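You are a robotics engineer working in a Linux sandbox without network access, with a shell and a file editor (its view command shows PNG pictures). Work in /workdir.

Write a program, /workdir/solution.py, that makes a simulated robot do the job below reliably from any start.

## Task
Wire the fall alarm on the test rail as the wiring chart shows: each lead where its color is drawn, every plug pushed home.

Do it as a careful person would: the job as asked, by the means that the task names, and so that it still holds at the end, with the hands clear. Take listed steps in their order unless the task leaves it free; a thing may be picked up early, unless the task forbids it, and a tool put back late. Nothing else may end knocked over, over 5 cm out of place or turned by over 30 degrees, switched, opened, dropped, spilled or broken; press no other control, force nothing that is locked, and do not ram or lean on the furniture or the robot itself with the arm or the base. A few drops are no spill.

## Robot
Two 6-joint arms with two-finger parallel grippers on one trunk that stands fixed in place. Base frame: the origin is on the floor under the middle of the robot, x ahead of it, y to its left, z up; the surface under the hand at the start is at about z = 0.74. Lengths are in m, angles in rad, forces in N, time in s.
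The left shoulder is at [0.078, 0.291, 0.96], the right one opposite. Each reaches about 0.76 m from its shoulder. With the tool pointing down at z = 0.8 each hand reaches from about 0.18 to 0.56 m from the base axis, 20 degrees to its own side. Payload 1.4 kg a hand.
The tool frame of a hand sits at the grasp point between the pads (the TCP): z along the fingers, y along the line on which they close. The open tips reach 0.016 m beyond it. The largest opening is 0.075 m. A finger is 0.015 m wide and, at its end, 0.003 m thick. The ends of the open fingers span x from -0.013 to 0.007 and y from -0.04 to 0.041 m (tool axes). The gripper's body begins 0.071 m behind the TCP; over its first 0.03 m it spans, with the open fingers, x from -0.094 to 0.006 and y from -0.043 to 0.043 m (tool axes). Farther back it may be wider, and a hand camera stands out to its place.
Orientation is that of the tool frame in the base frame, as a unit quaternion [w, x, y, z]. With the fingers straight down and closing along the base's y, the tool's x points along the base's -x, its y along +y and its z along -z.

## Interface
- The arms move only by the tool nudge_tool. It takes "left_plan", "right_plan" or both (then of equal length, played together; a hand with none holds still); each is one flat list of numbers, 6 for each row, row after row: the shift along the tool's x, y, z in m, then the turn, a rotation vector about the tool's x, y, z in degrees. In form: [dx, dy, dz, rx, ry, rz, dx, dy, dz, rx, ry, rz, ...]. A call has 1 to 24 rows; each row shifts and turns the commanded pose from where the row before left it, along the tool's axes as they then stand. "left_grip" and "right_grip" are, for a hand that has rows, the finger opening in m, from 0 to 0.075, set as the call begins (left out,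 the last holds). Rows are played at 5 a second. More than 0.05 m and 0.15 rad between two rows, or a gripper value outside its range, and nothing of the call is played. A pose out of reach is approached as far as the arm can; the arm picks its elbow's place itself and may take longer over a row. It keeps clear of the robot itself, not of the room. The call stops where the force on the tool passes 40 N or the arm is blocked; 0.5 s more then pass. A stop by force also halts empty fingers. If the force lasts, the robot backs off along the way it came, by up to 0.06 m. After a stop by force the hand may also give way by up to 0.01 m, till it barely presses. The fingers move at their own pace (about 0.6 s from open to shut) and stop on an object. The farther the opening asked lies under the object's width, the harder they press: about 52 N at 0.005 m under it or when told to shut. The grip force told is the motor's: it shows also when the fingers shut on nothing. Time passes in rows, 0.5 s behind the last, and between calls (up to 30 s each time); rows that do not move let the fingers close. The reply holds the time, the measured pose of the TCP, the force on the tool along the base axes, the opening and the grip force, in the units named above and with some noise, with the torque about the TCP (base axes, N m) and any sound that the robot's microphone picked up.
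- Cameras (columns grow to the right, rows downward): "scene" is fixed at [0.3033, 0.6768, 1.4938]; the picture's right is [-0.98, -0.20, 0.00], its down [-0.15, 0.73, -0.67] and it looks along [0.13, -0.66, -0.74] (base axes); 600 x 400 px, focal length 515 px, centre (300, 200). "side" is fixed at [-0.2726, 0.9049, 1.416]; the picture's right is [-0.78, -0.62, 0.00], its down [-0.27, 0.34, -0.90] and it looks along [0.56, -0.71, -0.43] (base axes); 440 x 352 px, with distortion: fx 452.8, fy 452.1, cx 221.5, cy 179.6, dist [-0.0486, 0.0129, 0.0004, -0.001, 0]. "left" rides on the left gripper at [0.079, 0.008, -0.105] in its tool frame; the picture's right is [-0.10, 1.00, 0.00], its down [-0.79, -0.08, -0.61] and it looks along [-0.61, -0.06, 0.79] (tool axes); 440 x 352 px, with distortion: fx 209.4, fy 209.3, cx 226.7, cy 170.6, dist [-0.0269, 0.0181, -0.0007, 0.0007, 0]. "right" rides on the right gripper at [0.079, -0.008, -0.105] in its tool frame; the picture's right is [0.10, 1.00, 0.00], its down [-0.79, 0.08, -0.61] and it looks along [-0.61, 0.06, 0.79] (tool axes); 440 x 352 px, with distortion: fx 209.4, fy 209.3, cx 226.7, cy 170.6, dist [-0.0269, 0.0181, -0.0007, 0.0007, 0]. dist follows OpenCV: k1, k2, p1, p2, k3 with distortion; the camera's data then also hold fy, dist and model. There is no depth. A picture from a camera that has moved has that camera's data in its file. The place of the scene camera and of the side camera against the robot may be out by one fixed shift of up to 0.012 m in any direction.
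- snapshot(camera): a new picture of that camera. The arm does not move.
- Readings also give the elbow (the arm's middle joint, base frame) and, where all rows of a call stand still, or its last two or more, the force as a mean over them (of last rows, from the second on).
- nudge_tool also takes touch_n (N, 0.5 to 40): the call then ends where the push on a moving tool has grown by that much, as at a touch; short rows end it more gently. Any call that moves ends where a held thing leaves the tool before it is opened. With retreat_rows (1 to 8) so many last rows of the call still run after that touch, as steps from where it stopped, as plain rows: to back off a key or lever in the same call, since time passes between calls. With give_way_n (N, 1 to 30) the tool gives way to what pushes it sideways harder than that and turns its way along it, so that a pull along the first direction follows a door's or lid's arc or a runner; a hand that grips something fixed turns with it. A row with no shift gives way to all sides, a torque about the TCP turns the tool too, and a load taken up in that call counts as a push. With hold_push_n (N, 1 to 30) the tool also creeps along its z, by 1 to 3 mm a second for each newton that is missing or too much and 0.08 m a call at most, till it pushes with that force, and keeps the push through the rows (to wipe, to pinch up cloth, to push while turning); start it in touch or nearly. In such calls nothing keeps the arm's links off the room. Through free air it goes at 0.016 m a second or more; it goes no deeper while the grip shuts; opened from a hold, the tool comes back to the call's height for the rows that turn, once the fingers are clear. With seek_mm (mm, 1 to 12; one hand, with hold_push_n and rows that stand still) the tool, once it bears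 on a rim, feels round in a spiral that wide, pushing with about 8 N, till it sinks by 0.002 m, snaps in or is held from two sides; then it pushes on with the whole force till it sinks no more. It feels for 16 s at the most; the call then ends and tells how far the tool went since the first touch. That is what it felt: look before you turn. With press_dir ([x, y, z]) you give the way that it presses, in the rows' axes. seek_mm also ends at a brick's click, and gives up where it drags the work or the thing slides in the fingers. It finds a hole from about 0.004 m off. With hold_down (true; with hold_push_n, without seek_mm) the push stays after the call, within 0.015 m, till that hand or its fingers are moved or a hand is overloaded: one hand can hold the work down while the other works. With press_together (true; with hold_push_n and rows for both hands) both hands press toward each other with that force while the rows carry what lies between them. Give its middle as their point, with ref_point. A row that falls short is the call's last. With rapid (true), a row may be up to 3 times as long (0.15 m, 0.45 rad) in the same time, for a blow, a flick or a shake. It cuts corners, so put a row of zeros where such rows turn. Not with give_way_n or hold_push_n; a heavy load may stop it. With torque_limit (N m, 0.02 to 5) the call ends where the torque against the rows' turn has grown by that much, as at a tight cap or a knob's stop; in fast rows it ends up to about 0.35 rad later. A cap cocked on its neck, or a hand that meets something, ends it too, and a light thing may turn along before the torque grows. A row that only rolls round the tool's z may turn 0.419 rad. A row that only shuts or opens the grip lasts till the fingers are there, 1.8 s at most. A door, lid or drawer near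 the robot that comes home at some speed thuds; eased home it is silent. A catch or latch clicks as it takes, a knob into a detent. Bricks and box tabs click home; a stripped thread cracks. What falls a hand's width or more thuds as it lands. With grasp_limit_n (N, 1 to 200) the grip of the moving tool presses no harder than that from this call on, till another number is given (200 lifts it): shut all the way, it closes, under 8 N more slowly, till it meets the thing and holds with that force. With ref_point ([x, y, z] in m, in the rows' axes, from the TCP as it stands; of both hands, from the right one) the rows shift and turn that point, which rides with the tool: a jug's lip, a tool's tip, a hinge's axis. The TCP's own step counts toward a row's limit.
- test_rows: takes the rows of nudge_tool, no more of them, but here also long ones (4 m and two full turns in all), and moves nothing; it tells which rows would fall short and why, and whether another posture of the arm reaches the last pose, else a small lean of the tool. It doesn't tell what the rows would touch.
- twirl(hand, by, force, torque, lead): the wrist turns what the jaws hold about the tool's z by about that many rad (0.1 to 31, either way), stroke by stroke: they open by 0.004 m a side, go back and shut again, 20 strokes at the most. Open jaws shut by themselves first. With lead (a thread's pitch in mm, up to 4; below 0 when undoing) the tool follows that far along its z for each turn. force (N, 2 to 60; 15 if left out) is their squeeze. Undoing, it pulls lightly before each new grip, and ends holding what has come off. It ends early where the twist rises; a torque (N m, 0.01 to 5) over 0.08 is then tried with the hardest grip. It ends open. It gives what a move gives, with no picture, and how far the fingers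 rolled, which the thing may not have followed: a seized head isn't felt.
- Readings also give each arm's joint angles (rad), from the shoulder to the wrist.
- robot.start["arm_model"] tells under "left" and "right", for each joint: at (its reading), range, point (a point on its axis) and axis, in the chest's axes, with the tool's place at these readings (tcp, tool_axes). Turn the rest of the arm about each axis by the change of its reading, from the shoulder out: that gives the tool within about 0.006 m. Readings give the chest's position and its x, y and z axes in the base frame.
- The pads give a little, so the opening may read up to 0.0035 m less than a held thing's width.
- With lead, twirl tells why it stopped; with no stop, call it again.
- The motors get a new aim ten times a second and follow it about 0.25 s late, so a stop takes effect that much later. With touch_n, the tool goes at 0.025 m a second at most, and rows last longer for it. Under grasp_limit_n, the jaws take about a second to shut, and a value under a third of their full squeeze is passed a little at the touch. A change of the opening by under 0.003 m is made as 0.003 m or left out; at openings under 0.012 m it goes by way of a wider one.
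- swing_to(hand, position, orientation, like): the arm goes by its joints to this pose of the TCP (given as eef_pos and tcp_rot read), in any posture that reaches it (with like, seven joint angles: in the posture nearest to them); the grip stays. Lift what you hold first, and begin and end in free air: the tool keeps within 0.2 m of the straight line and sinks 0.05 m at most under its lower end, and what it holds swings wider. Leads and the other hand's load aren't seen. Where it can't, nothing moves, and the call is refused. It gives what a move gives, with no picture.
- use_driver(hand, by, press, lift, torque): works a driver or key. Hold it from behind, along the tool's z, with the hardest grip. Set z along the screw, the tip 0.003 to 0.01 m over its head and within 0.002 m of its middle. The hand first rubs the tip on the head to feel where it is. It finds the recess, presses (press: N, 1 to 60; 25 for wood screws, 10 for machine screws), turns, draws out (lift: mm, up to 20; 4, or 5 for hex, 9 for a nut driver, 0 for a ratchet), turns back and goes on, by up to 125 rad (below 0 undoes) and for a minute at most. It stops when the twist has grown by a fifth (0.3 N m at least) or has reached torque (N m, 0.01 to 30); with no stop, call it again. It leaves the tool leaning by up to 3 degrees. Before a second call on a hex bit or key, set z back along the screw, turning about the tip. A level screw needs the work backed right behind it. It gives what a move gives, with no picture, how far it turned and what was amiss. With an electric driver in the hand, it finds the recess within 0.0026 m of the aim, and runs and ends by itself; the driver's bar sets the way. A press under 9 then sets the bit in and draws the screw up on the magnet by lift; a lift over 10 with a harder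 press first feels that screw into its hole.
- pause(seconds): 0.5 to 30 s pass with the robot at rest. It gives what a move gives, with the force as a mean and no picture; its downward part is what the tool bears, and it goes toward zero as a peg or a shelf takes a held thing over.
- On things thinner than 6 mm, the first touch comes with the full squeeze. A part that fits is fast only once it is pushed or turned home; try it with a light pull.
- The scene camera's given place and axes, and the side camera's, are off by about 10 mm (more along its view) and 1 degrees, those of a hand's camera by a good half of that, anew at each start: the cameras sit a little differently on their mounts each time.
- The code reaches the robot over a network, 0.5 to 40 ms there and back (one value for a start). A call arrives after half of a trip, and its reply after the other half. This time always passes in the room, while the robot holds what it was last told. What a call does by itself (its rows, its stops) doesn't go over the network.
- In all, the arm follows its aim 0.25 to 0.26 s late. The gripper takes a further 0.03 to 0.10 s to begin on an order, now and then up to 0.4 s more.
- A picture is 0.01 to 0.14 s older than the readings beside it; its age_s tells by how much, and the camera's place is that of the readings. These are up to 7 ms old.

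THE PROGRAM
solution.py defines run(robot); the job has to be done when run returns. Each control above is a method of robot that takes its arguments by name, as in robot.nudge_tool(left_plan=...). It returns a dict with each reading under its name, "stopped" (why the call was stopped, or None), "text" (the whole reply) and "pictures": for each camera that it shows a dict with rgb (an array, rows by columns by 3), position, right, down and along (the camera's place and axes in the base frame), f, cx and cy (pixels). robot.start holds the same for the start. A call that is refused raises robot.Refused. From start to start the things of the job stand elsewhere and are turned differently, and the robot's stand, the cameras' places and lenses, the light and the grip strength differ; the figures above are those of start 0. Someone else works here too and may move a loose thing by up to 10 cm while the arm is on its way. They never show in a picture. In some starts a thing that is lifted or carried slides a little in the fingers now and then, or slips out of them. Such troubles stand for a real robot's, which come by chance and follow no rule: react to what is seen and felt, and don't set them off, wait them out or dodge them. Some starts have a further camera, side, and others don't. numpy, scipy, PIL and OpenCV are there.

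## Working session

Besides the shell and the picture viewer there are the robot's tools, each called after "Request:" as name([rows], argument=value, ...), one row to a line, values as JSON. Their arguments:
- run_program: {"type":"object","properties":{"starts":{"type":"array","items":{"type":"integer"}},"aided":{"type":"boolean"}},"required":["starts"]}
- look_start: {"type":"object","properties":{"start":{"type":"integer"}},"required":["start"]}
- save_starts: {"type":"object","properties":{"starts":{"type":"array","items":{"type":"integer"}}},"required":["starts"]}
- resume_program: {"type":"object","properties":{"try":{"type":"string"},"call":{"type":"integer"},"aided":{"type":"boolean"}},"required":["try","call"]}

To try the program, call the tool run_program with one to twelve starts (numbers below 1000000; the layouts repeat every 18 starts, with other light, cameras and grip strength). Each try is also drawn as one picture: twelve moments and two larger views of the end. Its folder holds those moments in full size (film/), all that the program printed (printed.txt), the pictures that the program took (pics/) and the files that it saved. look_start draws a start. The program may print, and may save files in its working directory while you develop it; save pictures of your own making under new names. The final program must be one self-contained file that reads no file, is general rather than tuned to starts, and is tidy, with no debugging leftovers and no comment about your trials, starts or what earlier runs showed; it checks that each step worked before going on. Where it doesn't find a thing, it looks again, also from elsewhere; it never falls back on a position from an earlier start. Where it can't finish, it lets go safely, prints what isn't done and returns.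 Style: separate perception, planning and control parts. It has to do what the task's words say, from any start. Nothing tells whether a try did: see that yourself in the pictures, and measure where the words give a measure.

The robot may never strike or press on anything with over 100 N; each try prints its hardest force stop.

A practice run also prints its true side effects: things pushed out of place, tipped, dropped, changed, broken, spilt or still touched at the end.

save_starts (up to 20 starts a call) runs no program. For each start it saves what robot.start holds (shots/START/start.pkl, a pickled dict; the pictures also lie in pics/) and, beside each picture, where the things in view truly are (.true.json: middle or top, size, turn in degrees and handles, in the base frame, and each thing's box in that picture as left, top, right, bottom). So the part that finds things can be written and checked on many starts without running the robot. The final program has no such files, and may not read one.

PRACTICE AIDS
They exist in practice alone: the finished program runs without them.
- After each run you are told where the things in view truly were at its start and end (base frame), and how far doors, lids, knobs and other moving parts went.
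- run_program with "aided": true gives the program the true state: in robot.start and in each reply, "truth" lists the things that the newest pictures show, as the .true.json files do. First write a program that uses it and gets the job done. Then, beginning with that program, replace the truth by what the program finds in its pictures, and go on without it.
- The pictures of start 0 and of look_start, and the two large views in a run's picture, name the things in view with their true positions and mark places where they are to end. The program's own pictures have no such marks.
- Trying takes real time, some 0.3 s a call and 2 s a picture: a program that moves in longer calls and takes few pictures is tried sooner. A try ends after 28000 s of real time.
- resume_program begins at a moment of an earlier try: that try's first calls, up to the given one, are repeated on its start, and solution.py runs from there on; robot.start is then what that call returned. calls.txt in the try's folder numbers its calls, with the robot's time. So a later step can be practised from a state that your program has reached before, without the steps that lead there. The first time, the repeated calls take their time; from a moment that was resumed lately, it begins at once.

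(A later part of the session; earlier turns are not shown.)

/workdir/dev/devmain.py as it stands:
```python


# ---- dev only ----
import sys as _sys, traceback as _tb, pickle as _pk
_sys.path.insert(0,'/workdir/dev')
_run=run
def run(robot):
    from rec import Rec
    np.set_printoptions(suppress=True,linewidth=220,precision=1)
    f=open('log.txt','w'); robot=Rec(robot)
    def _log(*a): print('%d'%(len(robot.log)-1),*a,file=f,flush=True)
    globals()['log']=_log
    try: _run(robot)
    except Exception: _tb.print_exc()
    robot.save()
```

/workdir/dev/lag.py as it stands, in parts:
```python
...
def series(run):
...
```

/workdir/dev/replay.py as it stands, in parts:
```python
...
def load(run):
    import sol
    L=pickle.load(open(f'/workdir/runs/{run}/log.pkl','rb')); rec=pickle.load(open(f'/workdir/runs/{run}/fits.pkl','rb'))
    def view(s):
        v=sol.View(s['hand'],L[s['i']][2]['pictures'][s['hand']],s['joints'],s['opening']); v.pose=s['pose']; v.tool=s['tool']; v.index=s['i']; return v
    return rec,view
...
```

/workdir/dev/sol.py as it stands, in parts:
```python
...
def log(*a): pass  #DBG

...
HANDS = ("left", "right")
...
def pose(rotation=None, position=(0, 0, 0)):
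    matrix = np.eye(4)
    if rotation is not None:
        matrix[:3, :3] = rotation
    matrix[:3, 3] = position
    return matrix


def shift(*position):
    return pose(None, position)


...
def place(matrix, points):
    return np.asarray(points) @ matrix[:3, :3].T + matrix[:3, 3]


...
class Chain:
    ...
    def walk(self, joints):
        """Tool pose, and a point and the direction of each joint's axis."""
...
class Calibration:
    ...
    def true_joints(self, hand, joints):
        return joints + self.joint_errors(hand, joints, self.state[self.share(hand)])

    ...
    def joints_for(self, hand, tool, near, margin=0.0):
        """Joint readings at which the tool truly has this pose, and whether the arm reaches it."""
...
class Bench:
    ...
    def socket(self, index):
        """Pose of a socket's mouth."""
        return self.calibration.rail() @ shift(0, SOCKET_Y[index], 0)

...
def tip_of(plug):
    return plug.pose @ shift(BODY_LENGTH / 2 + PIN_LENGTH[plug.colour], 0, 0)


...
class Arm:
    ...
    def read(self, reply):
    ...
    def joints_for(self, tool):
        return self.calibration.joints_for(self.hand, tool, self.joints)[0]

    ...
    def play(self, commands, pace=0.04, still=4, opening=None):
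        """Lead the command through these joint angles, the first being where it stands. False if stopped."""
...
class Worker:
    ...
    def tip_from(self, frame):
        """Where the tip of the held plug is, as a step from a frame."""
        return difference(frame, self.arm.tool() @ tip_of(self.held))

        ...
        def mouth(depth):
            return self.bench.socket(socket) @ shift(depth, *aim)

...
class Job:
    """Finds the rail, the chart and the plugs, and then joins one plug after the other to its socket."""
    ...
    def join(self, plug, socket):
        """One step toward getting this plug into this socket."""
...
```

Request:
run_program(starts=[0,1,2], aided=true)

```text
start 0: the program ran to its end; ended at 728 s after 388 calls; force stops 0; side effects: none; picture: runs/010_start0/film.png
truly, at the start (base frame, m): blue lead middle [0.247, 0.218, 0.743]; blue plug middle [0.348, 0.132, 0.747], turned -141.0 degrees; blue plug middle [0.309, 0.1, 0.747], turned -141.0 degrees; green lead middle [0.463, 0.295, 0.743]; green plug middle [0.497, 0.166, 0.747], turned -176.0 degrees; green plug middle [0.447, 0.163, 0.747], turned -176.0 degrees; yellow lead middle [0.303, -0.139, 0.743]; yellow plug middle [0.302, -0.006, 0.747], turned -10.0 degrees; yellow plug middle [0.351, -0.015, 0.747], turned -10.0 degrees; red lead middle [0.474, 0.102, 0.743]; red plug middle [0.492, -0.015, 0.747], turned 159.0 degrees; red plug middle [0.446, 0.003, 0.747], turned 159.0 degrees; black lead middle [0.483, -0.235, 0.743]; black plug middle [0.461, -0.113, 0.747], turned -1.0 degrees; black plug middle [0.511, -0.115, 0.747], turned -1.0 degrees
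truly, at the end (base frame, m): blue lead middle [0.43, 0.297, 0.779]; blue plug middle [0.53, 0.181, 0.78], turned -90.0 degrees; blue plug middle [0.53, 0.39, 0.78], turned -90.0 degrees; green lead middle [0.399, 0.217, 0.76]; green plug middle [0.515, 0.294, 0.78], turned -89.0 degrees; green plug middle [0.528, 0.135, 0.78], turned -90.0 degrees; yellow lead middle [0.404, 0.023, 0.76]; yellow plug middle [0.53, 0.089, 0.78], turned -90.0 degrees; yellow plug middle [0.53, -0.039, 0.78], turned -90.0 degrees; red lead middle [0.464, -0.203, 0.773]; red plug middle [0.53, -0.255, 0.78], turned -90.0 degrees; red plug middle [0.53, -0.085, 0.78], turned -89.0 degrees; black lead middle [0.418, -0.255, 0.76]; black plug middle [0.518, -0.131, 0.78], turned -90.0 degrees; black plug middle [0.519, -0.38, 0.78], turned -91.0 degrees
seated 10 {'black': 0, 'red': 0, 'blue': 0} t=728

start 1: the program ran to its end; ended at 684 s after 374 calls; force stops 0; side effects: none; picture: runs/010_start1/film.png
truly, at the start (base frame, m): blue lead middle [0.38, 0.123, 0.743]; blue plug middle [0.409, -0.007, 0.747], turned -178.0 degrees; blue plug middle [0.359, -0.008, 0.747], turned -178.0 degrees; green lead middle [0.487, 0.255, 0.743]; green plug middle [0.505, 0.123, 0.747], turned 177.0 degrees; green plug middle [0.456, 0.125, 0.747], turned 177.0 degrees; yellow lead middle [0.298, -0.211, 0.743]; yellow plug middle [0.356, -0.092, 0.747], turned -37.0 degrees; yellow plug middle [0.396, -0.122, 0.747], turned -37.0 degrees; red lead middle [0.493, -0.009, 0.743]; red plug middle [0.509, -0.141, 0.747], turned 176.0 degrees; red plug middle [0.459, -0.138, 0.747], turned 176.0 degrees; black lead middle [0.475, -0.34, 0.743]; black plug middle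 [0.444, -0.22, 0.747], turned 3.0 degrees; black plug middle [0.494, -0.218, 0.747], turned 3.0 degrees
truly, at the end (base frame, m): blue lead middle [0.436, 0.246, 0.769]; blue plug middle [0.53, 0.131, 0.78], turned -90.0 degrees; blue plug middle [0.53, 0.34, 0.78], turned -90.0 degrees; green lead middle [0.411, 0.189, 0.769]; green plug middle [0.53, 0.245, 0.78], turned -90.0 degrees; green plug middle [0.53, 0.085, 0.78], turned 90.0 degrees; yellow lead middle [0.436, -0.018, 0.766]; yellow plug middle [0.528, 0.039, 0.78], turned -89.0 degrees; yellow plug middle [0.528, -0.089, 0.78], turned -90.0 degrees; red lead middle [0.448, -0.156, 0.778]; red plug middle [0.53, -0.305, 0.78], turned -81.0 degrees; red plug middle [0.53, -0.135, 0.78], turned 63.0 degrees; black lead middle [0.421, -0.312, 0.762]; black plug middle [0.519, -0.181, 0.779], turned -89.0 degrees; black plug middle [0.52, -0.429, 0.78], turned -91.0 degrees
seated 10 {'green': 0, 'yellow': 0} t=684

start 2: the program ran to its end; ended at 839 s after 457 calls; force stops 1, the hardest at 40 N; side effects: none; picture: runs/010_start2/film.png
truly, at the start (base frame, m): blue lead middle [0.312, 0.247, 0.743]; blue plug middle [0.309, 0.114, 0.747], turned 168.0 degrees; blue plug middle [0.26, 0.124, 0.747], turned 168.0 degrees; green lead middle [0.462, 0.363, 0.743]; green plug middle [0.465, 0.226, 0.747], turned 156.0 degrees; green plug middle [0.42, 0.246, 0.747], turned 156.0 degrees; yellow lead middle [0.296, -0.192, 0.743]; yellow plug middle [0.256, -0.065, 0.747], turned 7.0 degrees; yellow plug middle [0.305, -0.059, 0.747], turned 7.0 degrees; red lead middle [0.439, 0.079, 0.743]; red plug middle [0.438, -0.054, 0.747], turned 169.0 degrees; red plug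 middle [0.389, -0.045, 0.747], turned 169.0 degrees; black lead middle [0.378, -0.325, 0.743]; black plug middle [0.342, -0.207, 0.747], turned 5.0 degrees; black plug middle [0.392, -0.203, 0.747], turned 5.0 degrees
truly, at the end (base frame, m): blue lead middle [0.376, 0.285, 0.766]; blue plug middle [0.48, 0.181, 0.78], turned -90.0 degrees; blue plug middle [0.48, 0.39, 0.78], turned -90.0 degrees; green lead middle [0.372, 0.22, 0.76]; green plug middle [0.48, 0.135, 0.78], turned -90.0 degrees; green plug middle [0.48, 0.295, 0.78], turned -90.0 degrees; yellow lead middle [0.42, -0.053, 0.762]; yellow plug middle [0.246, -0.068, 0.747], turned 74.0 degrees; yellow plug middle [0.443, 0.052, 0.747], turned -46.0 degrees; red lead middle [0.376, -0.17, 0.762]; red plug middle [0.48, -0.255, 0.78], turned -90.0 degrees; red plug middle [0.48, -0.085, 0.78], turned 86.0 degrees; black lead middle [0.393, -0.252, 0.762]; black plug middle [0.47, -0.379, 0.78], turned -91.0 degrees; black plug middle [0.468, -0.132, 0.779], turned -88.0 degrees
seated 10 {'green': 0, 'red': 0, 'black': 0, 'yellow': 2, 'blue': 0} t=839
```

```bash
cd /workdir; grep -E "JOIN|FAIL|lay down|push|entered|left |heard|STOP|seated" runs/010_start0/log.txt | grep -v "look" | sed 's/  */ /g' | cut -c1-110
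```

```text
11 survey left [25, 18, 4, 4, 19] [532.3 19. 779.5 -10.2]
24 JOIN green 1 [-37.6 151.4 -32. ] -86 ('left', 40, 12, 0) t=41
47 entered [ 6.6 -0.3 0.6 1.1 -0.1 -0.2] [-2. -0.2 0.5]
48 push 6 [14.8 -0.5 0.4 1.2 0. -0.2] [-0.7 0.2 3.2] [0.04, -0.17, 0.0]
49 push 20 [16.1 0.3 -1.2 1.2 1.8 -0.2] [-3.1 -0.1 3.8] [0.01, -0.2, -0.02]
50 push 20 [16.2 1.1 -3.2 1.1 3.7 -0.1] [-3.4 -0.1 6. ] [0.05, -0.22, 0.02]
51 STOP left stopped in row 8 (left hand): the arm was blocked; the commanded pose [-0.3 -1.2 0.9]
51 push 26 [18.3 1.8 -1.6 1.3 3.5 0. ] [-0.3 -1.2 0.9] [0.01, -0.18, 0.08]
52 STOP left stopped in row 9 (left hand): the arm was blocked; the commanded pose [ 1.4 -1.3 -7.1]
52 push 31 [19.3 1.8 0.1 1.2 1.7 0. ] [ 1.4 -1.3 -7.1] [-0.01, 0.1, 0.06]
53 STOP left stopped in row 9 (left hand): the arm was blocked; the commanded pose [-0.1 -0.7 -3.3]
53 push 35 [21.4 1.9 -0.1 1.1 0.8 0.1] [-0.1 -0.7 -3.3] [0.03, 0.13, 0.01]
58 seated? gap 13.0 fill 0.90 range 0.36
58 left 1 NOT SNAPPED 0.013000000000000001
58 JOIN red 8 [-36. -29.6 -31.9] -111 ('left', 0, 17, 0) t=114
68 lay down at [-170. 30. -31.9] 0.0
76 JOIN black 9 [ -19.8 -143.2 -31.9] 87 ('right', 40, -22, 0) t=146
101 entered [ 4.2 -0.2 0.1 -1.7 0.1 -0.3] [-3.9 -0.4 1.1]
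102 push 6 [ 8.4 -0.2 0.5 -1.5 0.7 -0.1] [-3.6 0. 6.2] [-0.01, -0.04, 0.01]
103 heard snap
103 push 20 [13.1 -0.6 0.4 -1.4 0.4 -0. ] [-3.3 -0. 3.6] [-0.01, -0.14, 0.0]
108 seated? gap -1.5 fill 0.92 range 0.34
108 left 9 snapped -0.0015
108 JOIN green 3 [-89.3 196.3 -31.9] -88 ('left', 40, 0, 0) t=203
132 entered [ 6.3 -0.4 -1. -1.6 -0.3 -0.2] [-2.7 0.2 1.4]
133 push 6 [16.4 -0.5 0.7 -1.5 -0.8 -0. ] [-1.7 -0.5 3.5] [0.01, -0.17, 0.02]
134 push 20 [19.6 -0. -0.5 -0.9 0.3 0. ] [-2.4 -0.3 3.1] [0.02, -0.1, 0.01]
135 push 20 [22.5 -0.2 -1.8 -0.3 1.4 -0.1] [-2.5 0.2 3.9] [0.02, -0.14, 0.0]
136 push 26 [32.1 -0.6 -1.1 -0.5 0.1 0. ] [-7.6 2.5 1.5] [-0.55, -1.84, -0.27]
137 STOP left stopped in row 9 (left hand): the arm was blocked (hand on something o [ 1.4 -0.4 -1.2]
137 push 31 [33.9 0.6 1. -0.7 -0.8 0.2] [ 1.4 -0.4 -1.2] [0.04, 0.09, -0.07]
138 heard snap
138 STOP left stopped in row 9 (left hand): the arm was blocked (hand on something o [-0.4 -0.9 -5.5]
138 push 35 [35. 0.7 1.4 -1.4 -2.2 0.2] [-0.4 -0.9 -5.5] [0.03, 0.13, -0.06]
143 seated? gap 1.5 fill 0.91 range 0.35
143 left 3 snapped 0.0015000000000000005
143 JOIN black 7 [ -69.3 -140. -31.9] 89 ('right', 40, 0, 0) t=272
147 FAILURE the plug is no longer where it was
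147 JOIN red 6 [-83.7 -13.1 -31.9] -112 ('left', 20, 0, 0) t=282
152 FAILURE the plug is no longer where it was
152 JOIN red 6 [-100.7 -9.3 -31.9] -74 ('left', 40, 0, 0) t=297
174 entered [ 6. -0.6 0.4 -7.7 0.1 -0.6] [-0.7 0.1 0.2]
175 push 6 [15.3 -0.5 0. -7.7 0. -0.4] [-0.3 -1.2 2.1] [0.02, -0.1, 0.01]
176 push 20 [23.9 0.2 -0.3 -7.3 -0.2 -0.4] [-1.2 -1.2 3.1] [0.05, -0.27, 0.04]
177 push 20 [24.6 0.5 -0.4 -6.5 0.3 -0.6] [-3.3 -0.4 4.2] [0.0, -0.33, 0.06]
178 heard snap
178 push 26 [33.2 -0.6 -0.5 -7.1 -0.4 -0.3] [ 0.8 -1. 1.5] [-0.02, -0.06, -0.01]
183 seated? gap -1.0 fill 0.91 range 0.37
183 left 6 snapped -0.001
183 JOIN red 8 [-156.8 1.6 -31.8] -54 ('right', 20, 0, 0) t=353
186 FAILURE the plug is no longer where it was
186 JOIN red 8 [-91.5 -73.8 -31.8] 11 ('right', 40, 0, 0) t=363
188 FAILURE the plug is no longer where it was
188 JOIN red 8 [-90.7 -69.6 -31.9] -6 ('right', 40, 0, 0) t=368
190 FAILURE the plug is no longer where it was
190 JOIN black 7 [ -86.1 -253.8 -31.9] 35 ('right', 40, 0, 0) t=371
212 entered [ 1.6 -0.8 -2.4 1.4 0.5 0.1] [-2.6 -0.5 0.5]
213 push 6 [9.2 0.2 0.4 1.1 0.9 0.2] [-2.3 0.2 5.3] [-0.02, -0.06, 0.01]
214 heard snap
214 push 20 [12.2 0.1 0.2 1.3 0.3 -0.4] [-9.8 -3.4 4.7] [0.6, -1.53, 0.21]
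219 seated? gap -0.5 fill 0.91 range 0.38
219 left 7 snapped -0.0005
219 JOIN red 8 [-90.6 -77.3 -31.9] -134 ('left', 20, 6, 0) t=419
223 FAILURE the plug is no longer where it was
223 JOIN red 8 [-99.4 -74.2 -31.9] -0 ('right', 40, 0, 0) t=433
247 entered [ 5. -0.2 -1.5 -1.9 -0.1 -0.2] [-1.8 -1.2 0.8]
248 push 6 [20.2 0.6 1.1 -2. -1.5 -0.2] [ 2.3 0.1 -0.1] [0.0, -0.02, -0.01]
249 push 20 [25.2 -0.4 0.1 -2.4 -0.7 -0.2] [-1.8 -0.1 2.3] [0.0, -0.11, -0.02]
250 push 20 [29.2 -1.5 -0.8 -2.5 -0.5 -0.2] [-3.5 0.1 3.4] [0.0, -0.26, -0.06]
251 STOP right stopped in row 9 (right hand): the arm was blocked; the commanded pose [ 2.9 -0.4 -4.1]
251 push 26 [36. -1. 0.9 -2.1 -1.7 -0.1] [ 2.9 -0.4 -4.1] [-0.04, 0.12, 0.02]
252 STOP right stopped in row 9 (right hand): the arm was blocked; the commanded pose [ 3.9 1.4 -5.2]
252 push 31 [37.2 -1.3 2.2 -1.9 -2.7 -0.1] [ 3.9 1.4 -5.2] [-0.07, 0.29, 0.01]
253 heard snap
253 STOP right stopped in row 9 (right hand): the arm was blocked; the commanded pose [ 3. 0.9 -6.3]
253 push 35 [41.2 -1.6 5.6 -1.5 -5. -0.2] [ 3. 0.9 -6.3] [-0.03, 0.17, -0.02]
258 seated? gap -1.0 fill 0.93 range 0.39
258 left 8 snapped -0.001
258 JOIN yellow 5 [-132.3 -88.5 -31.9] 80 ('right', 40, 0, 0) t=503
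278 entered [ 6.6 -0.8 0.1 1.5 -0.3 0.3] [-1.7 -1.1 0.5]
279 push 6 [19. 1.5 0.5 1.6 -0.7 0.5] [0.8 0.9 1.6] [-0.03, -0.08, 0.07]
280 heard snap
280 push 20 [32.8 1.8 0.7 1.6 -1.5 0.2] [1.3 1.1 1.1] [-0.05, -0.03, 0.02]
285 seated? gap -1.5 fill 0.89 range 0.38
285 left 5 snapped -0.0015
285 JOIN blue 2 [-192.1 116.5 -31.9] -51 ('left', 40, 0, 0) t=550
309 entered [ 2.4 0.3 -2.5 -1.5 0.3 0. ] [-4.5 1.3 1.8]
310 push 6 [19.2 -0.7 0.5 -1.8 -1.5 0.1] [ 2.8 -1.3 0.2] [0.04, -0.03, -0.03]
311 heard snap
311 push 20 [31.5 -0.7 1.3 -1.7 -2.4 -0. ] [ 1. -0.9 1. ] [0.02, 0.02, -0.05]
316 seated? gap 0.0 fill 0.89 range 0.42
316 left 2 snapped 0.0
316 JOIN blue 0 [-233.2 85.3 -31.8] -51 ('left', 40, -6, 0) t=603
318 FAILURE the plug is no longer where it was
318 JOIN blue 0 [-232.2 79.6 -31.8] -77 ('left', 40, 0, 0) t=607
340 entered [ 7.9 -0.5 -0.2 -0.1 -0.1 -0.1] [-2.5 -1. 0.9]
341 push 6 [20.1 -0.1 0.2 -0.3 -0.6 0.1] [1.3 0.3 0.9] [0.02, 0.01, 0.03]
342 heard snap
342 push 20 [32.1 0.9 0.1 -0.4 -1.1 0.3] [2.4 0.3 0. ] [-0.02, 0.09, 0.01]
347 seated? gap 0.0 fill 0.91 range 0.37
347 left 0 snapped 0.0
347 JOIN yellow 4 [-234.1 -41.2 -31.8] 78 ('right', 40, 0, 0) t=654
371 entered [ 2.5 0.7 -0.8 5. 0.2 0.6] [-4.4 -3.9 1.7]
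372 push 6 [15.7 2.2 1. 5.5 -0.6 0.2] [2.8 2.1 2.6] [-0.07, 0.12, 0.05]
373 heard snap
373 push 20 [28.8 2.2 2.2 5.9 -1.6 -0.2] [1.7 1. 1.9] [0.02, -0.09, 0.0]
378 seated? gap -2.0 fill 0.88 range 0.44
378 left 4 snapped -0.002
380 seated? gap -1.0 fill 0.86 range 0.34
380 seated? gap -1.0 fill 0.87 range 0.33
380 seated? gap 0.5 fill 0.90 range 0.33
382 seated? gap -2.0 fill 0.88 range 0.33
382 seated? gap 0.0 fill 0.90 range 0.34
385 seated? gap -0.5 fill 0.85 range 0.33
385 seated? gap 0.5 fill 0.86 range 0.32
385 seated? gap -1.0 fill 0.90 range 0.33
387 seated? gap -1.5 fill 0.85 range 0.32
387 seated? gap 14.0 fill 0.83 range 0.32
```

View /workdir/runs/010_start2/film.png

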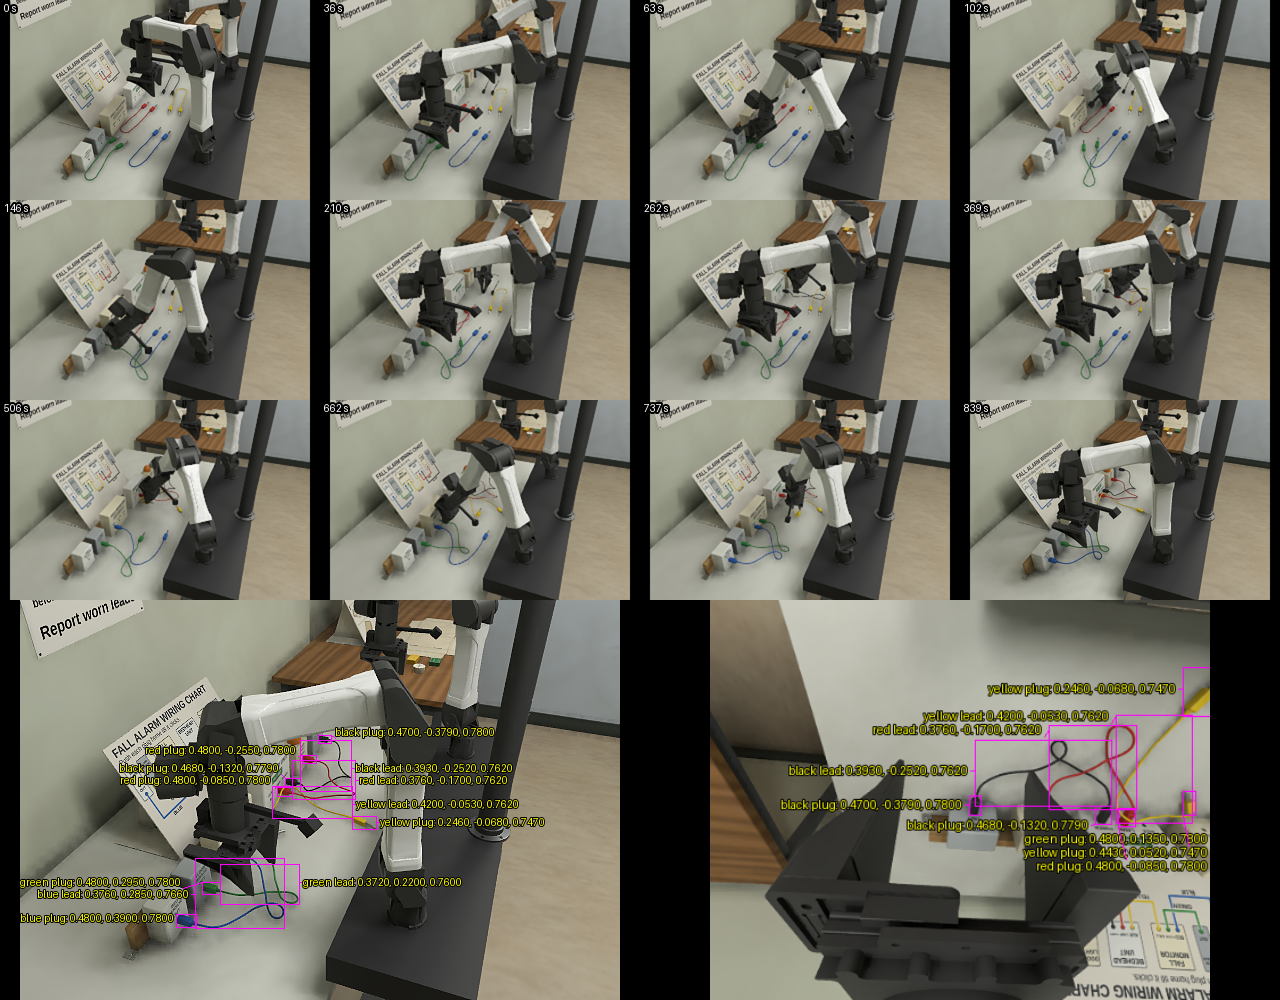

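```bash
cd /workdir; awk '$1>=24 && $1<=58' runs/010_start0/log.txt | grep -E "held|closed|at -|look" | sed 's/  */ /g' | cut -c1-100;  python3 - <<'E'
import pickle,numpy as np
L=pickle.load(open('/workdir/runs/010_start0/log.pkl','rb'))
for i in range(38,59):
    r=L[i][2]
    if L[i][0]=='snapshot': print(i,[ (t['centre'],t['yaw'],t.get('tilt')) for t in r['truth'] if t['name']=='green plug'] if isinstance(r['truth'],list) else r['truth'].keys())
print(L[48][2]['text'][:900]); print(L[137][2]['stopped'])
E
for n in 1 2; do echo == $n; grep -E "JOIN|FAIL|lay down|push|left [0-9]|thud" runs/010_start$n/log.txt | grep -v "look" | sed 's/  */ /g' | awk '/push/{gsub(/\[/,"",$0); printf "%s:%s ",$3,$4; next} /left [0-9]/{print $3,$4,$5; next} /JOIN/{printf "%s %s %s %s ",$1,$3,$4,$0~/left/?"L":"R"; next} {print $2,$3,$4,$5,$6,$7,$8}'; done
```

```text
28 look left 0 [ 0.3 0.1 0.5 -0.3 0.1 -0. ]
30 look left 0 [ 0. 0. 0. -0. 0. -0.]
32 look left 0 [ 0. 0. 0. -0. 0. -0.]
34 closed 0.0143 [ 2.5 -0. 15.6]
36 look left 3 [-0.8 0.3 -1.8 -0.6 -0.3 0.6]
36 held [-0.6 -0.4 0.7 0.1 -0.4 0.1] misfit 0.11 width 0.0143
38 look left 13 [ 0.7 -2.3 -1.7 0.7 -0.4 -0.1]
38 held [ 0.5 -0. -0.2 -0.1 -0.1 -0.3] misfit 0.18 width 0.0143
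40 at -28 [-23.6 0.5 4.1 0.3 -1. 0.3]
41 look left 12 [-0.8 2. -0.7 -0.2 -0.4 -0.4]
41 held [ 0.5 0.1 0. -0.4 -1. 0.2] misfit 0.20 width 0.0143
42 at -0.019 [-20.5 2.6 -0.5 0.4 -0.1 0.2] [ 1. 1. -1. 1. 1. -1.]
43 at -0.012 [-12.3 -0.4 -0.4 0.4 -0.3 -0.1] [ 1. 1. -1. 1. 1. -1.]
44 look left 11 [-0.3 0.4 0. -0.1 -0.1 -0.1]
44 held [-0.1 -0.1 -0.4 0.6 -0.7 -0.1] misfit 0.24 width 0.0141
45 at -0.007 [-6.3 -0. 1.1 1. -0.3 -0.1] [ 1. 1. -1. 1. 1. -1.]
46 at -0.004 [-7.1 -0.1 0.4 1.1 -0.1 -0.2] [ 1. 1. -1. 1. 1. -1.]
55 look left 8 [ 1. -1.7 -0.3 0.1 0.3 0.2]
55 held [-0.7 -0. 0.4 -0.5 -2.2 0.1] misfit 0.16 width 0.0141
58 look left 13 [ 0.4 0.5 0.2 -0.1 0.1 -0.1]
38 [([0.439, 0.29, 0.82], -91.0, 89), ([0.447, 0.163, 0.747], -176.0, 90)]
41 [([0.473, 0.298, 0.786], -89.0, 90), ([0.446, 0.191, 0.748], -178.0, 90)]
44 [([0.483, 0.295, 0.781], -90.0, 88), ([0.446, 0.199, 0.747], -177.0, 90)]
55 [([0.515, 0.295, 0.781], -90.0, 89), ([0.445, 0.208, 0.747], -177.0, 90)]
58 [([0.515, 0.295, 0.781], -90.0, 89), ([0.445, 0.208, 0.747], -177.0, 90)]
clock: 93.3
left_eef_pos: [0.498, 0.2933, 0.7904]
left_tcp_rot: [0.316, 0.02, 0.948, 0.02]
left_wrist_force: [0.0, 0.0, 2.7]
left_mean force: [-0.71, 0.22, 3.21]
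left_moment: [0.04, -0.17, 0.0]
left_grip_width: 0.0141
left_grasp_force: 52.3
left_joint angles: [0.037, 0.524, 0.0, 2.08, -0.106, 1.618, -0.021]
left_elbow: [0.212, 0.295, 1.189]
right_eef_pos: [0.2708, -0.4151, 0.9977]
right_tcp_rot: [-0.006, 0.026, 1.0, 0.012]
right_wrist_force: [-0.8, 0.0, 0.0]
right_mean force: [-0.95, 0.67, -0.56]
right_moment: [0.02, -0.02, -0.01]
right_grip_width: 0.075
right_grasp_force: 0.0
right_joint angles: [-0.442, 0.052, 0.0, 1.703, 1.407, 1.553, -0.389]
right_elbow: [0.091, -0.3139, 1.2239]
left joints allow a turn about the tool's z of: [2.094, -2.094]
chest position: [0.0001, -0.0001, 0.9601]
chest axes: [[1.0, 0.0, 0.0001], [0.0, 1.0, 0.0], [-0.0001, 0.0, 1.0]]
stopped in row 9 (left hand): the arm was blocked (hand on something outside); the commanded pose is now the measured one
== 1
24 green 1 L 6:23.7 20:35.9 1 snapped 0.0005
56 red 8 R lay down at [-170. -210. -32.] 0.0
74 black 9 R 6:7.9 20:13.1 9 snapped -0.001
103 green 3 L FAILURE the plug is no longer where
107 red 6 R 6:19.3 20:31.9 6 snapped 0.0005
138 yellow 5 R FAILURE the plug is no longer where
140 blue 2 L 6:20. 20:32. 2 snapped -0.0005
170 red 8 R 6:13.3 20:16.1 20:19. 26:24.9 31:25.2 35:34.6 8 snapped -0.001
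204 black 7 R 6:7.9 20:13.3 7 snapped -0.001
233 yellow 5 R FAILURE the plug is no longer where
235 yellow 5 R 6:20.8 20:30.7 20:32.1 26:32.1 31:34.4 35:33.3 5 NOT SNAPPED
269 blue 0 L 6:20.4 20:33. 0 snapped 0.0
299 yellow 4 R FAILURE the plug is no longer where
302 yellow 4 L 6:18.4 20:33.9 4 snapped 0.001
335 green 3 L 6:18.2 20:30.3 3 snapped -0.001
== 2
24 green 3 L lay down at [-140. 210. -32.] 0.0
43 green 1 L FAILURE the plug is no longer where
46 red 6 L lay down at [-85. 30. -32.] 0.0
63 green 1 L 6:18.7 20:31.6 1 snapped -0.0005
91 red 6 L FAILURE the plug is no longer where
93 black 7 R FAILURE the plug is no longer where
96 black 7 R FAILURE the plug is no longer where
99 black 7 R 6:7.8 20:12.1 7 snapped -0.0005
129 black 9 R 6:9.6 20:13.9 9 snapped -0.0015
157 red 8 R 6:20.7 20:33.6 8 snapped -0.0005
187 red 6 L FAILURE the plug is no longer where
190 red 6 R 6:20.6 20:32.4 6 snapped 0.0005
220 green 3 L FAILURE the plug is no longer where
223 blue 2 L 6:20.1 20:30.4 2 snapped 0.0
250 yellow 5 R FAILURE the plug is no longer where
254 yellow 5 R FAILURE the plug is no longer where
256 yellow 5 L 6:17.7 20:22. 20:23.3 26:22.8 31:23.1 35:24.2 5 NOT SNAPPED
290 yellow 4 L FAILURE the plug is no longer where
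293 yellow 4 L FAILURE the fingers did not close flat
304 yellow 4 L lay down at [-110. -60. -31.9] 0.0
321 yellow 4 L FAILURE the fingers did not close flat
331 blue 0 L FAILURE the plug is no longer where
333 green 3 L 6:2.8 6:17.5 20:30.1 3 snapped 0.0
374 blue 0 L 6:17.8 20:29.7 0 snapped 0.0024999999999999996
402 yellow 4 R FAILURE the plug is no longer where
405 yellow 4 L FAILURE the plug is no longer where
408 yellow 4 R FAILURE the plug is no longer where
411 yellow 4 L FAILURE the plug is no longer where
414 yellow 4 R 6:11.5 20:16.8 20:19.3 26:20.1 31:20.6 35:22.8 4 NOT SNAPPED
```

```bash
cd /workdir; cat > dev/resume.py <<'E'
"""dev only: python3 dev/resume.py RUN CALL..: caches the program's state after these calls; restore() rebuilds a Job from it"""
import sys,pickle,types,copy,numpy as np
def plain(p): return None if p is None else dict(vars(p))
def capture(run,calls):
    L=pickle.load(open(f'/workdir/runs/{run}/log.pkl','rb'))
    src=open(f'/workdir/runs/{run}/solution.py').read().split('# ---- dev only')[0]
    m=types.ModuleType('old'); sys.modules['old']=m; exec(src,m.__dict__); jobs=[]
    init=m.Job.__init__
    def hook(s,r): init(s,r); jobs.append(s)
    m.Job.__init__=hook
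    class Stop(BaseException): pass
    class R:
        start=L[0][2]; Refused=RuntimeError; i=0; done=False
        def __getattr__(s,name):
            def f(**kw):
                if R.done: raise Stop
                if R.i in calls:
                    j=jobs[0]; c=j.calibration
                    st=dict(start=L[0][2],cal={k:getattr(c,k) for k in ('state','covariance','mount','read_mount','last_joints')},
                        lying=[plain(p) for p in j.bench.lying],seated=j.bench.seated,wiring=j.wiring,parked=j.parked,
                        arms={h:dict(held=plain(w.held),side=w.arm.side,commanded=w.arm.commanded) for h,w in j.workers.items()})
                    pickle.dump(st,open(f'/workdir/runs/{run}/state{R.i}.pkl','wb'))
                    if R.i==max(calls): R.done=True; raise Stop
                R.i+=1; assert L[R.i][0]==name,(R.i,name); return L[R.i][2]
            return f
    try: m.run(R())
    except Stop: pass
def restore(g,robot,run,call):
    st=pickle.load(open(f'/workdir/runs/{run}/state{call}.pkl','rb')); now=robot.start; robot.start=st['start']
    job=g['Job'](robot); robot.start=now; vars(job.calibration).update(st['cal'])
    def plug(d): return d and g['Plug'](**{k:v for k,v in d.items() if k in g['Plug'].__dataclass_fields__})
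    job.bench.lying=[plug(d) for d in st['lying']]; job.bench.seated=st['seated']; job.wiring=st['wiring']; job.parked=st['parked']
    for h,w in job.workers.items():
        a=st['arms'][h]; w.held=plug(a['held']); w.arm.read(now); w.arm.side=a['side']; w.arm.commanded=a['commanded']
    return job
if __name__=='__main__': capture(sys.argv[1],[int(a) for a in sys.argv[2:]])
E
cat > dev/mkexp.sh <<'E'
#!/bin/bash
# mkexp.sh FILE: solution.py = sol + FILE (which redefines run) + dev logging
cd /workdir; cat src/p*.py > dev/sol.py; (cat dev/sol.py; echo; echo "import sys; sys.path.insert(0,'/workdir/dev'); from resume import restore"; cat $1; cat dev/devmain.py) > solution.py; python3 -m py_compile solution.py
E
chmod +x dev/mkexp.sh; time python3 dev/resume.py 010_start0 47 48 132 133; ls runs/010_start0
cat > /tmp/e1.py <<'E'
def truth(robot,colour):
    t=robot.snapshot(camera='scene')['truth']
    return [(np.round(np.array(x['centre'])*1e3).astype(int).tolist(),x['yaw'],x['tilt']) for x in t if x['name']==colour+' plug' and x['centre'][2]>0.77]
def run(robot):
    job=restore(globals(),robot,'010_start0',48); w=job.workers['left']; arm=w.arm; mouth=job.bench.socket(1); d=mouth[:3,0]
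    tool,points,axes=arm.chain.walk(arm.calibration.true_joints(arm.hand,arm.joints))
    brace=np.cross(axes,place(tool,w.held.pose[:3,3])-points)@d/arm.STIFFNESS
    T0=arm.tool(); q0=arm.joints.copy()
    feed=(arm.joints_for(shift(*0.01*d)@T0)-q0)/0.01
    print('brace',np.degrees(brace)*10,'feed/10mm',np.degrees(feed)*0.01)
    for adv in (-16,-12,-8,-4,0,4,8,12,16,20):
        arm.play([arm.commanded,q0+feed*adv/1e3+brace*11],still=3)
        print(adv,w.tip_from(mouth)*S,arm.force,arm.reply['left_moment'],np.round(np.degrees(arm.joints-q0),1)[1:4],truth(robot,'green') if adv%8==0 else '')
E
dev/mkexp.sh /tmp/e1.py
```

```text
calls.txt
film
film.png
log.pkl
log.txt
pics
printed.txt
solution.py
state132.pkl
state133.pkl
state47.pkl
state48.pkl
real	0m30.125s
user	0m28.653s
sys	0m0.973s
```

Request:
resume_program(try="010_start0", call=48, aided=true)

```text
start 0: the program ran to its end; ended at 110 s after 15 calls; force stops 0; side effects: cs green lead a is still touched; picture: runs/011_start0/film.png
truly, at the start (base frame, m): blue lead middle [0.247, 0.218, 0.743]; blue plug middle [0.348, 0.132, 0.747], turned -141.0 degrees; blue plug middle [0.309, 0.1, 0.747], turned -141.0 degrees; green lead middle [0.463, 0.295, 0.743]; green plug middle [0.497, 0.166, 0.747], turned -176.0 degrees; green plug middle [0.447, 0.163, 0.747], turned -176.0 degrees; yellow lead middle [0.303, -0.139, 0.743]; yellow plug middle [0.302, -0.006, 0.747], turned -10.0 degrees; yellow plug middle [0.351, -0.015, 0.747], turned -10.0 degrees; red lead middle [0.474, 0.102, 0.743]; red plug middle [0.492, -0.015, 0.747], turned 159.0 degrees; red plug middle [0.446, 0.003, 0.747], turned 159.0 degrees; black lead middle [0.483, -0.235, 0.743]; black plug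 middle [0.461, -0.113, 0.747], turned -1.0 degrees; black plug middle [0.511, -0.115, 0.747], turned -1.0 degrees
truly, at the end (base frame, m): blue lead middle [0.247, 0.218, 0.743]; blue plug middle [0.348, 0.132, 0.747], turned -141.0 degrees; blue plug middle [0.309, 0.1, 0.747], turned -141.0 degrees; green lead middle [0.448, 0.346, 0.752]; green plug middle [0.511, 0.295, 0.782], turned -90.0 degrees; green plug middle [0.445, 0.208, 0.747], turned -177.0 degrees; yellow lead middle [0.303, -0.139, 0.743]; yellow plug middle [0.302, -0.006, 0.747], turned -10.0 degrees; yellow plug middle [0.351, -0.015, 0.747], turned -10.0 degrees; red lead middle [0.474, 0.103, 0.743]; red plug middle [0.492, -0.015, 0.747], turned 159.0 degrees; red plug middle [0.446, 0.003, 0.747], turned 159.0 degrees; black lead middle [0.483, -0.235, 0.743]; black plug middle [0.461, -0.113, 0.747], turned -1.0 degrees; black plug middle [0.511, -0.115, 0.747], turned -1.0 degrees; wiring chart middle [0.774, 0.082, 0.873], turned -92.0 degrees
brace [ -0.1  -1.3  -3.  -13.3   0.1   0. ] feed/10mm [-0.   1.6 -2.8  1.2 -0.  -0. ]
-16 [15.8  0.5  1.1  1.2 -2.2 -0.2] [-2.3  0.2 -4.8] [0.01, 0.02, 0.0] [-0.3  2.4 -4.4] [([511, 295, 781], -90.0, 89)]
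-12 [15.8  0.6  1.1  1.3 -2.2 -0.2] [-3.3  0.1 -6.1] [-0.01, 0.05, -0.02] [-0.3  2.4 -4.4] 
-8 [15.9  0.9  1.   1.2 -2.2 -0.1] [-5.9  0.4 -6.5] [0.01, 0.04, -0.01] [-0.2  2.4 -4.4] [([511, 295, 781], -90.0, 89)]
-4 [18.3  0.2  3.6  1.3 -2.7 -0.2] [-7.5  0.7 -6.4] [-0.04, 0.23, 0.01] [-0.3  2.2 -4.6] 
0 [18.5  0.4  3.1  1.3 -2.1 -0.2] [-9.2  0.5 -5.5] [0.04, 0.19, 0.01] [-0.2  1.5 -3.4] [([511, 295, 781], -90.0, 88)]
4 [18.8  0.5  2.9  1.3 -1.5 -0.2] [-11.9   0.4  -3.5] [-0.02, 0.09, 0.0] [-0.   0.7 -2.2] 
8 [19.1  0.5  2.7  1.3 -0.7 -0.2] [-14.4   0.5  -0.7] [-0.02, 0.0, 0.0] [ 0.2 -0.3 -0.6] [([511, 295, 782], -90.0, 87)]
12 [19.2  0.5  2.1  1.3 -0.1 -0.2] [-17.6   0.6   0.5] [0.01, -0.41, -0.03] [ 0.4 -1.1  0.5] 
16 [19.2  0.8  1.3  1.4  0.7 -0.1] [-19.4   0.6   2.3] [-0.06, -0.4, -0.05] [ 0.7 -2.1  2.1] [([511, 295, 782], -90.0, 87)]
20 [19.4  1.1  0.4  1.4  1.6 -0.1] [-20.7   0.3   3.5] [-0.02, -0.41, -0.03] [ 1.  -3.2  3.7]
```

```bash
cd /workdir; cat > /tmp/e1.py <<'E'
def truth(robot,colour):
    t=robot.snapshot(camera='scene')['truth']
    return [(np.round(np.array(x['centre'])*1e3).astype(int).tolist(),x['yaw'],x['tilt']) for x in t if x['name']==colour+' plug' and x['centre'][2]>0.77]
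def run(robot):
    job=restore(globals(),robot,'010_start0',48); w=job.workers['left']; arm=w.arm; mouth=job.bench.socket(1); d=mouth[:3,0]
    tool,points,axes=arm.chain.walk(arm.calibration.true_joints(arm.hand,arm.joints))
    brace=np.cross(axes,place(tool,tip_of(w.held)[:3,3])-points)/arm.STIFFNESS[:,None]
    T0=arm.tool(); q0=arm.joints.copy()
    feed=(arm.joints_for(shift(*0.01*d)@T0)-q0)/0.01
    for side,down in ((0,3),(0,6),(0,9),(3,3),(-3,3)):
      for adv in (-10,-3,3,9):
        arm.play([arm.commanded,q0+feed*adv/1e3+brace@[11,side,-down]],still=2)
        print(side,down,adv,w.tip_from(mouth)*S,arm.force,arm.reply['left_moment'][1:],truth(robot,'green') if adv==9 else '')
      if w.tip_from(mouth)[0]>0.023: break
E
dev/mkexp.sh /tmp/e1.py
cat > /tmp/f.py <<'E'
import sys; sys.path.insert(0,'/workdir/dev')
from lag import *
for run in ('010_start0','010_start1','010_start2'):
  o=series(run)
  for h in HANDS:
    R=o[h]; out=[]
    for j in range(6):
        X=[]
        for p,r in zip(R,R[1:]):
            if r['n']<6 or r['stop'] or np.abs(r['cs'][-1]-r['cs'][-4]).max()>1e-4: continue
            cs=np.degrees(r['cs'][:,j]); dd=np.diff(cs); dd=dd[np.abs(dd)>0.02]
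            if len(dd)<2: continue
            s=np.sign(dd[-1]); k=len(dd)-1; tot=0
            while k>=0 and np.sign(dd[k])==s: tot+=abs(dd[k]); k-=1
            lag=np.degrees(r['c'][j]-r['q'][j])
            if tot>4 and abs(lag)<3: X.append((s,abs(r['g'][j]),lag))
        X=np.array(X); A=np.c_[np.ones(len(X)),X[:,0],X[:,0]*(X[:,1]-X[:,1].mean())]
        c=np.linalg.lstsq(A,X[:,2],rcond=None)[0]; out.append('b%.2f f%.2f s%.2f g%.1f e%.2f'%(c[0],c[1],c[2] if X[:,1].std()>0.05 else 0,X[:,1].mean(),(A@c-X[:,2]).std()))
    print(run[-1],h[0],' | '.join(out))
E
python3 /tmp/f.py
```

```text
0 l b-0.25 f0.39 s0.00 g0.0 e0.44 | b-0.17 f1.10 s-0.00 g8.2 e0.64 | b1.12 f0.58 s-0.17 g5.0 e0.82 | b-0.94 f0.78 s0.08 g0.7 e0.73 | b-0.33 f0.76 s0.71 g0.1 e0.37 | b-0.26 f0.65 s0.00 g0.0 e0.63
0 r b-0.05 f0.37 s0.00 g0.0 e0.44 | b-0.59 f1.24 s0.10 g8.2 e0.64 | b1.12 f0.58 s-0.22 g5.0 e1.09 | b-0.46 f0.40 s-0.23 g0.8 e1.12 | b0.15 f0.70 s2.38 g0.1 e0.30 | b-0.44 f0.65 s0.00 g0.0 e0.61
1 l b-0.02 f0.44 s0.00 g0.0 e0.51 | b-0.51 f1.09 s0.11 g8.4 e0.54 | b-0.15 f0.96 s0.05 g5.3 e0.59 | b0.45 f0.72 s0.37 g0.8 e0.58 | b-0.35 f0.75 s1.37 g0.1 e0.43 | b0.02 f0.78 s0.00 g0.0 e0.37
1 r b0.03 f0.32 s0.00 g0.0 e0.26 | b-0.19 f1.11 s0.11 g8.0 e0.48 | b0.41 f0.67 s-0.36 g4.7 e0.76 | b-0.52 f0.72 s0.33 g0.6 e0.64 | b-0.04 f0.72 s1.05 g0.1 e0.37 | b-0.12 f0.85 s0.00 g0.0 e0.59
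2 l b0.44 f-0.06 s0.00 g0.0 e0.80 | b-0.05 f0.90 s0.16 g8.1 e0.49 | b-0.45 f0.60 s0.14 g4.9 e0.62 | b0.44 f0.56 s-0.38 g0.6 e1.10 | b-0.21 f1.06 s0.95 g0.1 e0.76 | b-0.27 f0.54 s0.00 g0.0 e0.54
2 r b0.10 f-0.19 s0.00 g0.0 e0.66 | b0.21 f1.07 s0.04 g7.9 e0.57 | b-0.48 f0.70 s-0.12 g4.9 e0.66 | b0.23 f0.66 s0.24 g0.6 e0.66 | b0.00 f0.87 s0.62 g0.1 e0.32 | b0.02 f0.54 s0.00 g0.0 e0.41
```

Request:
resume_program(try="010_start0", call=48, aided=true)

```text
start 0: the program ran to its end; ended at 108 s after 15 calls; force stops 0; side effects: cs green lead a is still touched; picture: runs/012_start0/film.png
truly, at the start (base frame, m): blue lead middle [0.247, 0.218, 0.743]; blue plug middle [0.348, 0.132, 0.747], turned -141.0 degrees; blue plug middle [0.309, 0.1, 0.747], turned -141.0 degrees; green lead middle [0.463, 0.295, 0.743]; green plug middle [0.497, 0.166, 0.747], turned -176.0 degrees; green plug middle [0.447, 0.163, 0.747], turned -176.0 degrees; yellow lead middle [0.303, -0.139, 0.743]; yellow plug middle [0.302, -0.006, 0.747], turned -10.0 degrees; yellow plug middle [0.351, -0.015, 0.747], turned -10.0 degrees; red lead middle [0.474, 0.102, 0.743]; red plug middle [0.492, -0.015, 0.747], turned 159.0 degrees; red plug middle [0.446, 0.003, 0.747], turned 159.0 degrees; black lead middle [0.483, -0.235, 0.743]; black plug middle [0.461, -0.113, 0.747], turned -1.0 degrees; black plug middle [0.511, -0.115, 0.747], turned -1.0 degrees
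truly, at the end (base frame, m): blue lead middle [0.247, 0.218, 0.743]; blue plug middle [0.348, 0.132, 0.747], turned -141.0 degrees; blue plug middle [0.309, 0.1, 0.747], turned -141.0 degrees; green lead middle [0.449, 0.347, 0.751]; green plug middle [0.517, 0.295, 0.781], turned -90.0 degrees; green plug middle [0.445, 0.208, 0.747], turned -177.0 degrees; yellow lead middle [0.303, -0.139, 0.743]; yellow plug middle [0.302, -0.006, 0.747], turned -10.0 degrees; yellow plug middle [0.351, -0.015, 0.747], turned -10.0 degrees; red lead middle [0.474, 0.103, 0.743]; red plug middle [0.492, -0.015, 0.747], turned 159.0 degrees; red plug middle [0.446, 0.003, 0.747], turned 159.0 degrees; black lead middle [0.483, -0.235, 0.743]; black plug middle [0.461, -0.113, 0.747], turned -1.0 degrees; black plug middle [0.511, -0.115, 0.747], turned -1.0 degrees; wiring chart middle [0.774, 0.082, 0.873], turned -92.0 degrees
0 3 -10 [17.8  0.3  2.6  1.3 -1.7 -0.2] [-4.4  0.1 -0.7] [0.1, 0.01] 
0 3 -3 [17.9  0.2  2.2  1.3 -1.6 -0.2] [-7.7  0.4 -1.6] [0.06, 0.0] 
0 3 3 [18.2  0.3  1.9  1.3 -1.  -0.2] [-11.3   0.   -0.1] [-0.06, 0.01] 
0 3 9 [19.   0.4  1.3  1.3 -0.2 -0.2] [-15.5   1.1   2.3] [-0.44, -0.08] [([512, 295, 781], -90.0, 87)]
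0 6 -10 [19.3 -0.4  1.3  1.2 -2.  -0.2] [-3.6  0.2  1.6] [0.05, 0.01] 
0 6 -3 [19.4 -0.2  1.2  1.2 -1.9 -0.2] [-6.6  0.3  0.1] [-0.01, -0.03] 
0 6 3 [20.2 -0.1  0.9  1.3 -1.2 -0.2] [-9.8  0.6  1.1] [-0.11, 0.03] 
0 6 9 [21.6  0.6  0.3  1.2 -0.5 -0.2] [-13.2   1.    3.3] [-0.44, -0.03] [([515, 295, 781], -90.0, 88)]
0 9 -10 [21.3 -0.1  0.6  1.2 -2.5 -0.1] [-2.   0.   2.3] [-0.12, 0.0] 
0 9 -3 [21.3  0.   0.3  1.2 -2.4 -0.1] [-4.7  0.4  1.8] [-0.12, -0.03] 
0 9 3 [21.6  0.1  0.2  1.2 -1.5 -0.1] [-7.5  0.1  2.6] [-0.1, 0.03] 
0 9 9 [23.2  0.5 -0.3  1.2 -0.6 -0.1] [-10.7   0.6   4.8] [-0.48, -0.02] [([517, 295, 781], -90.0, 88)]
```

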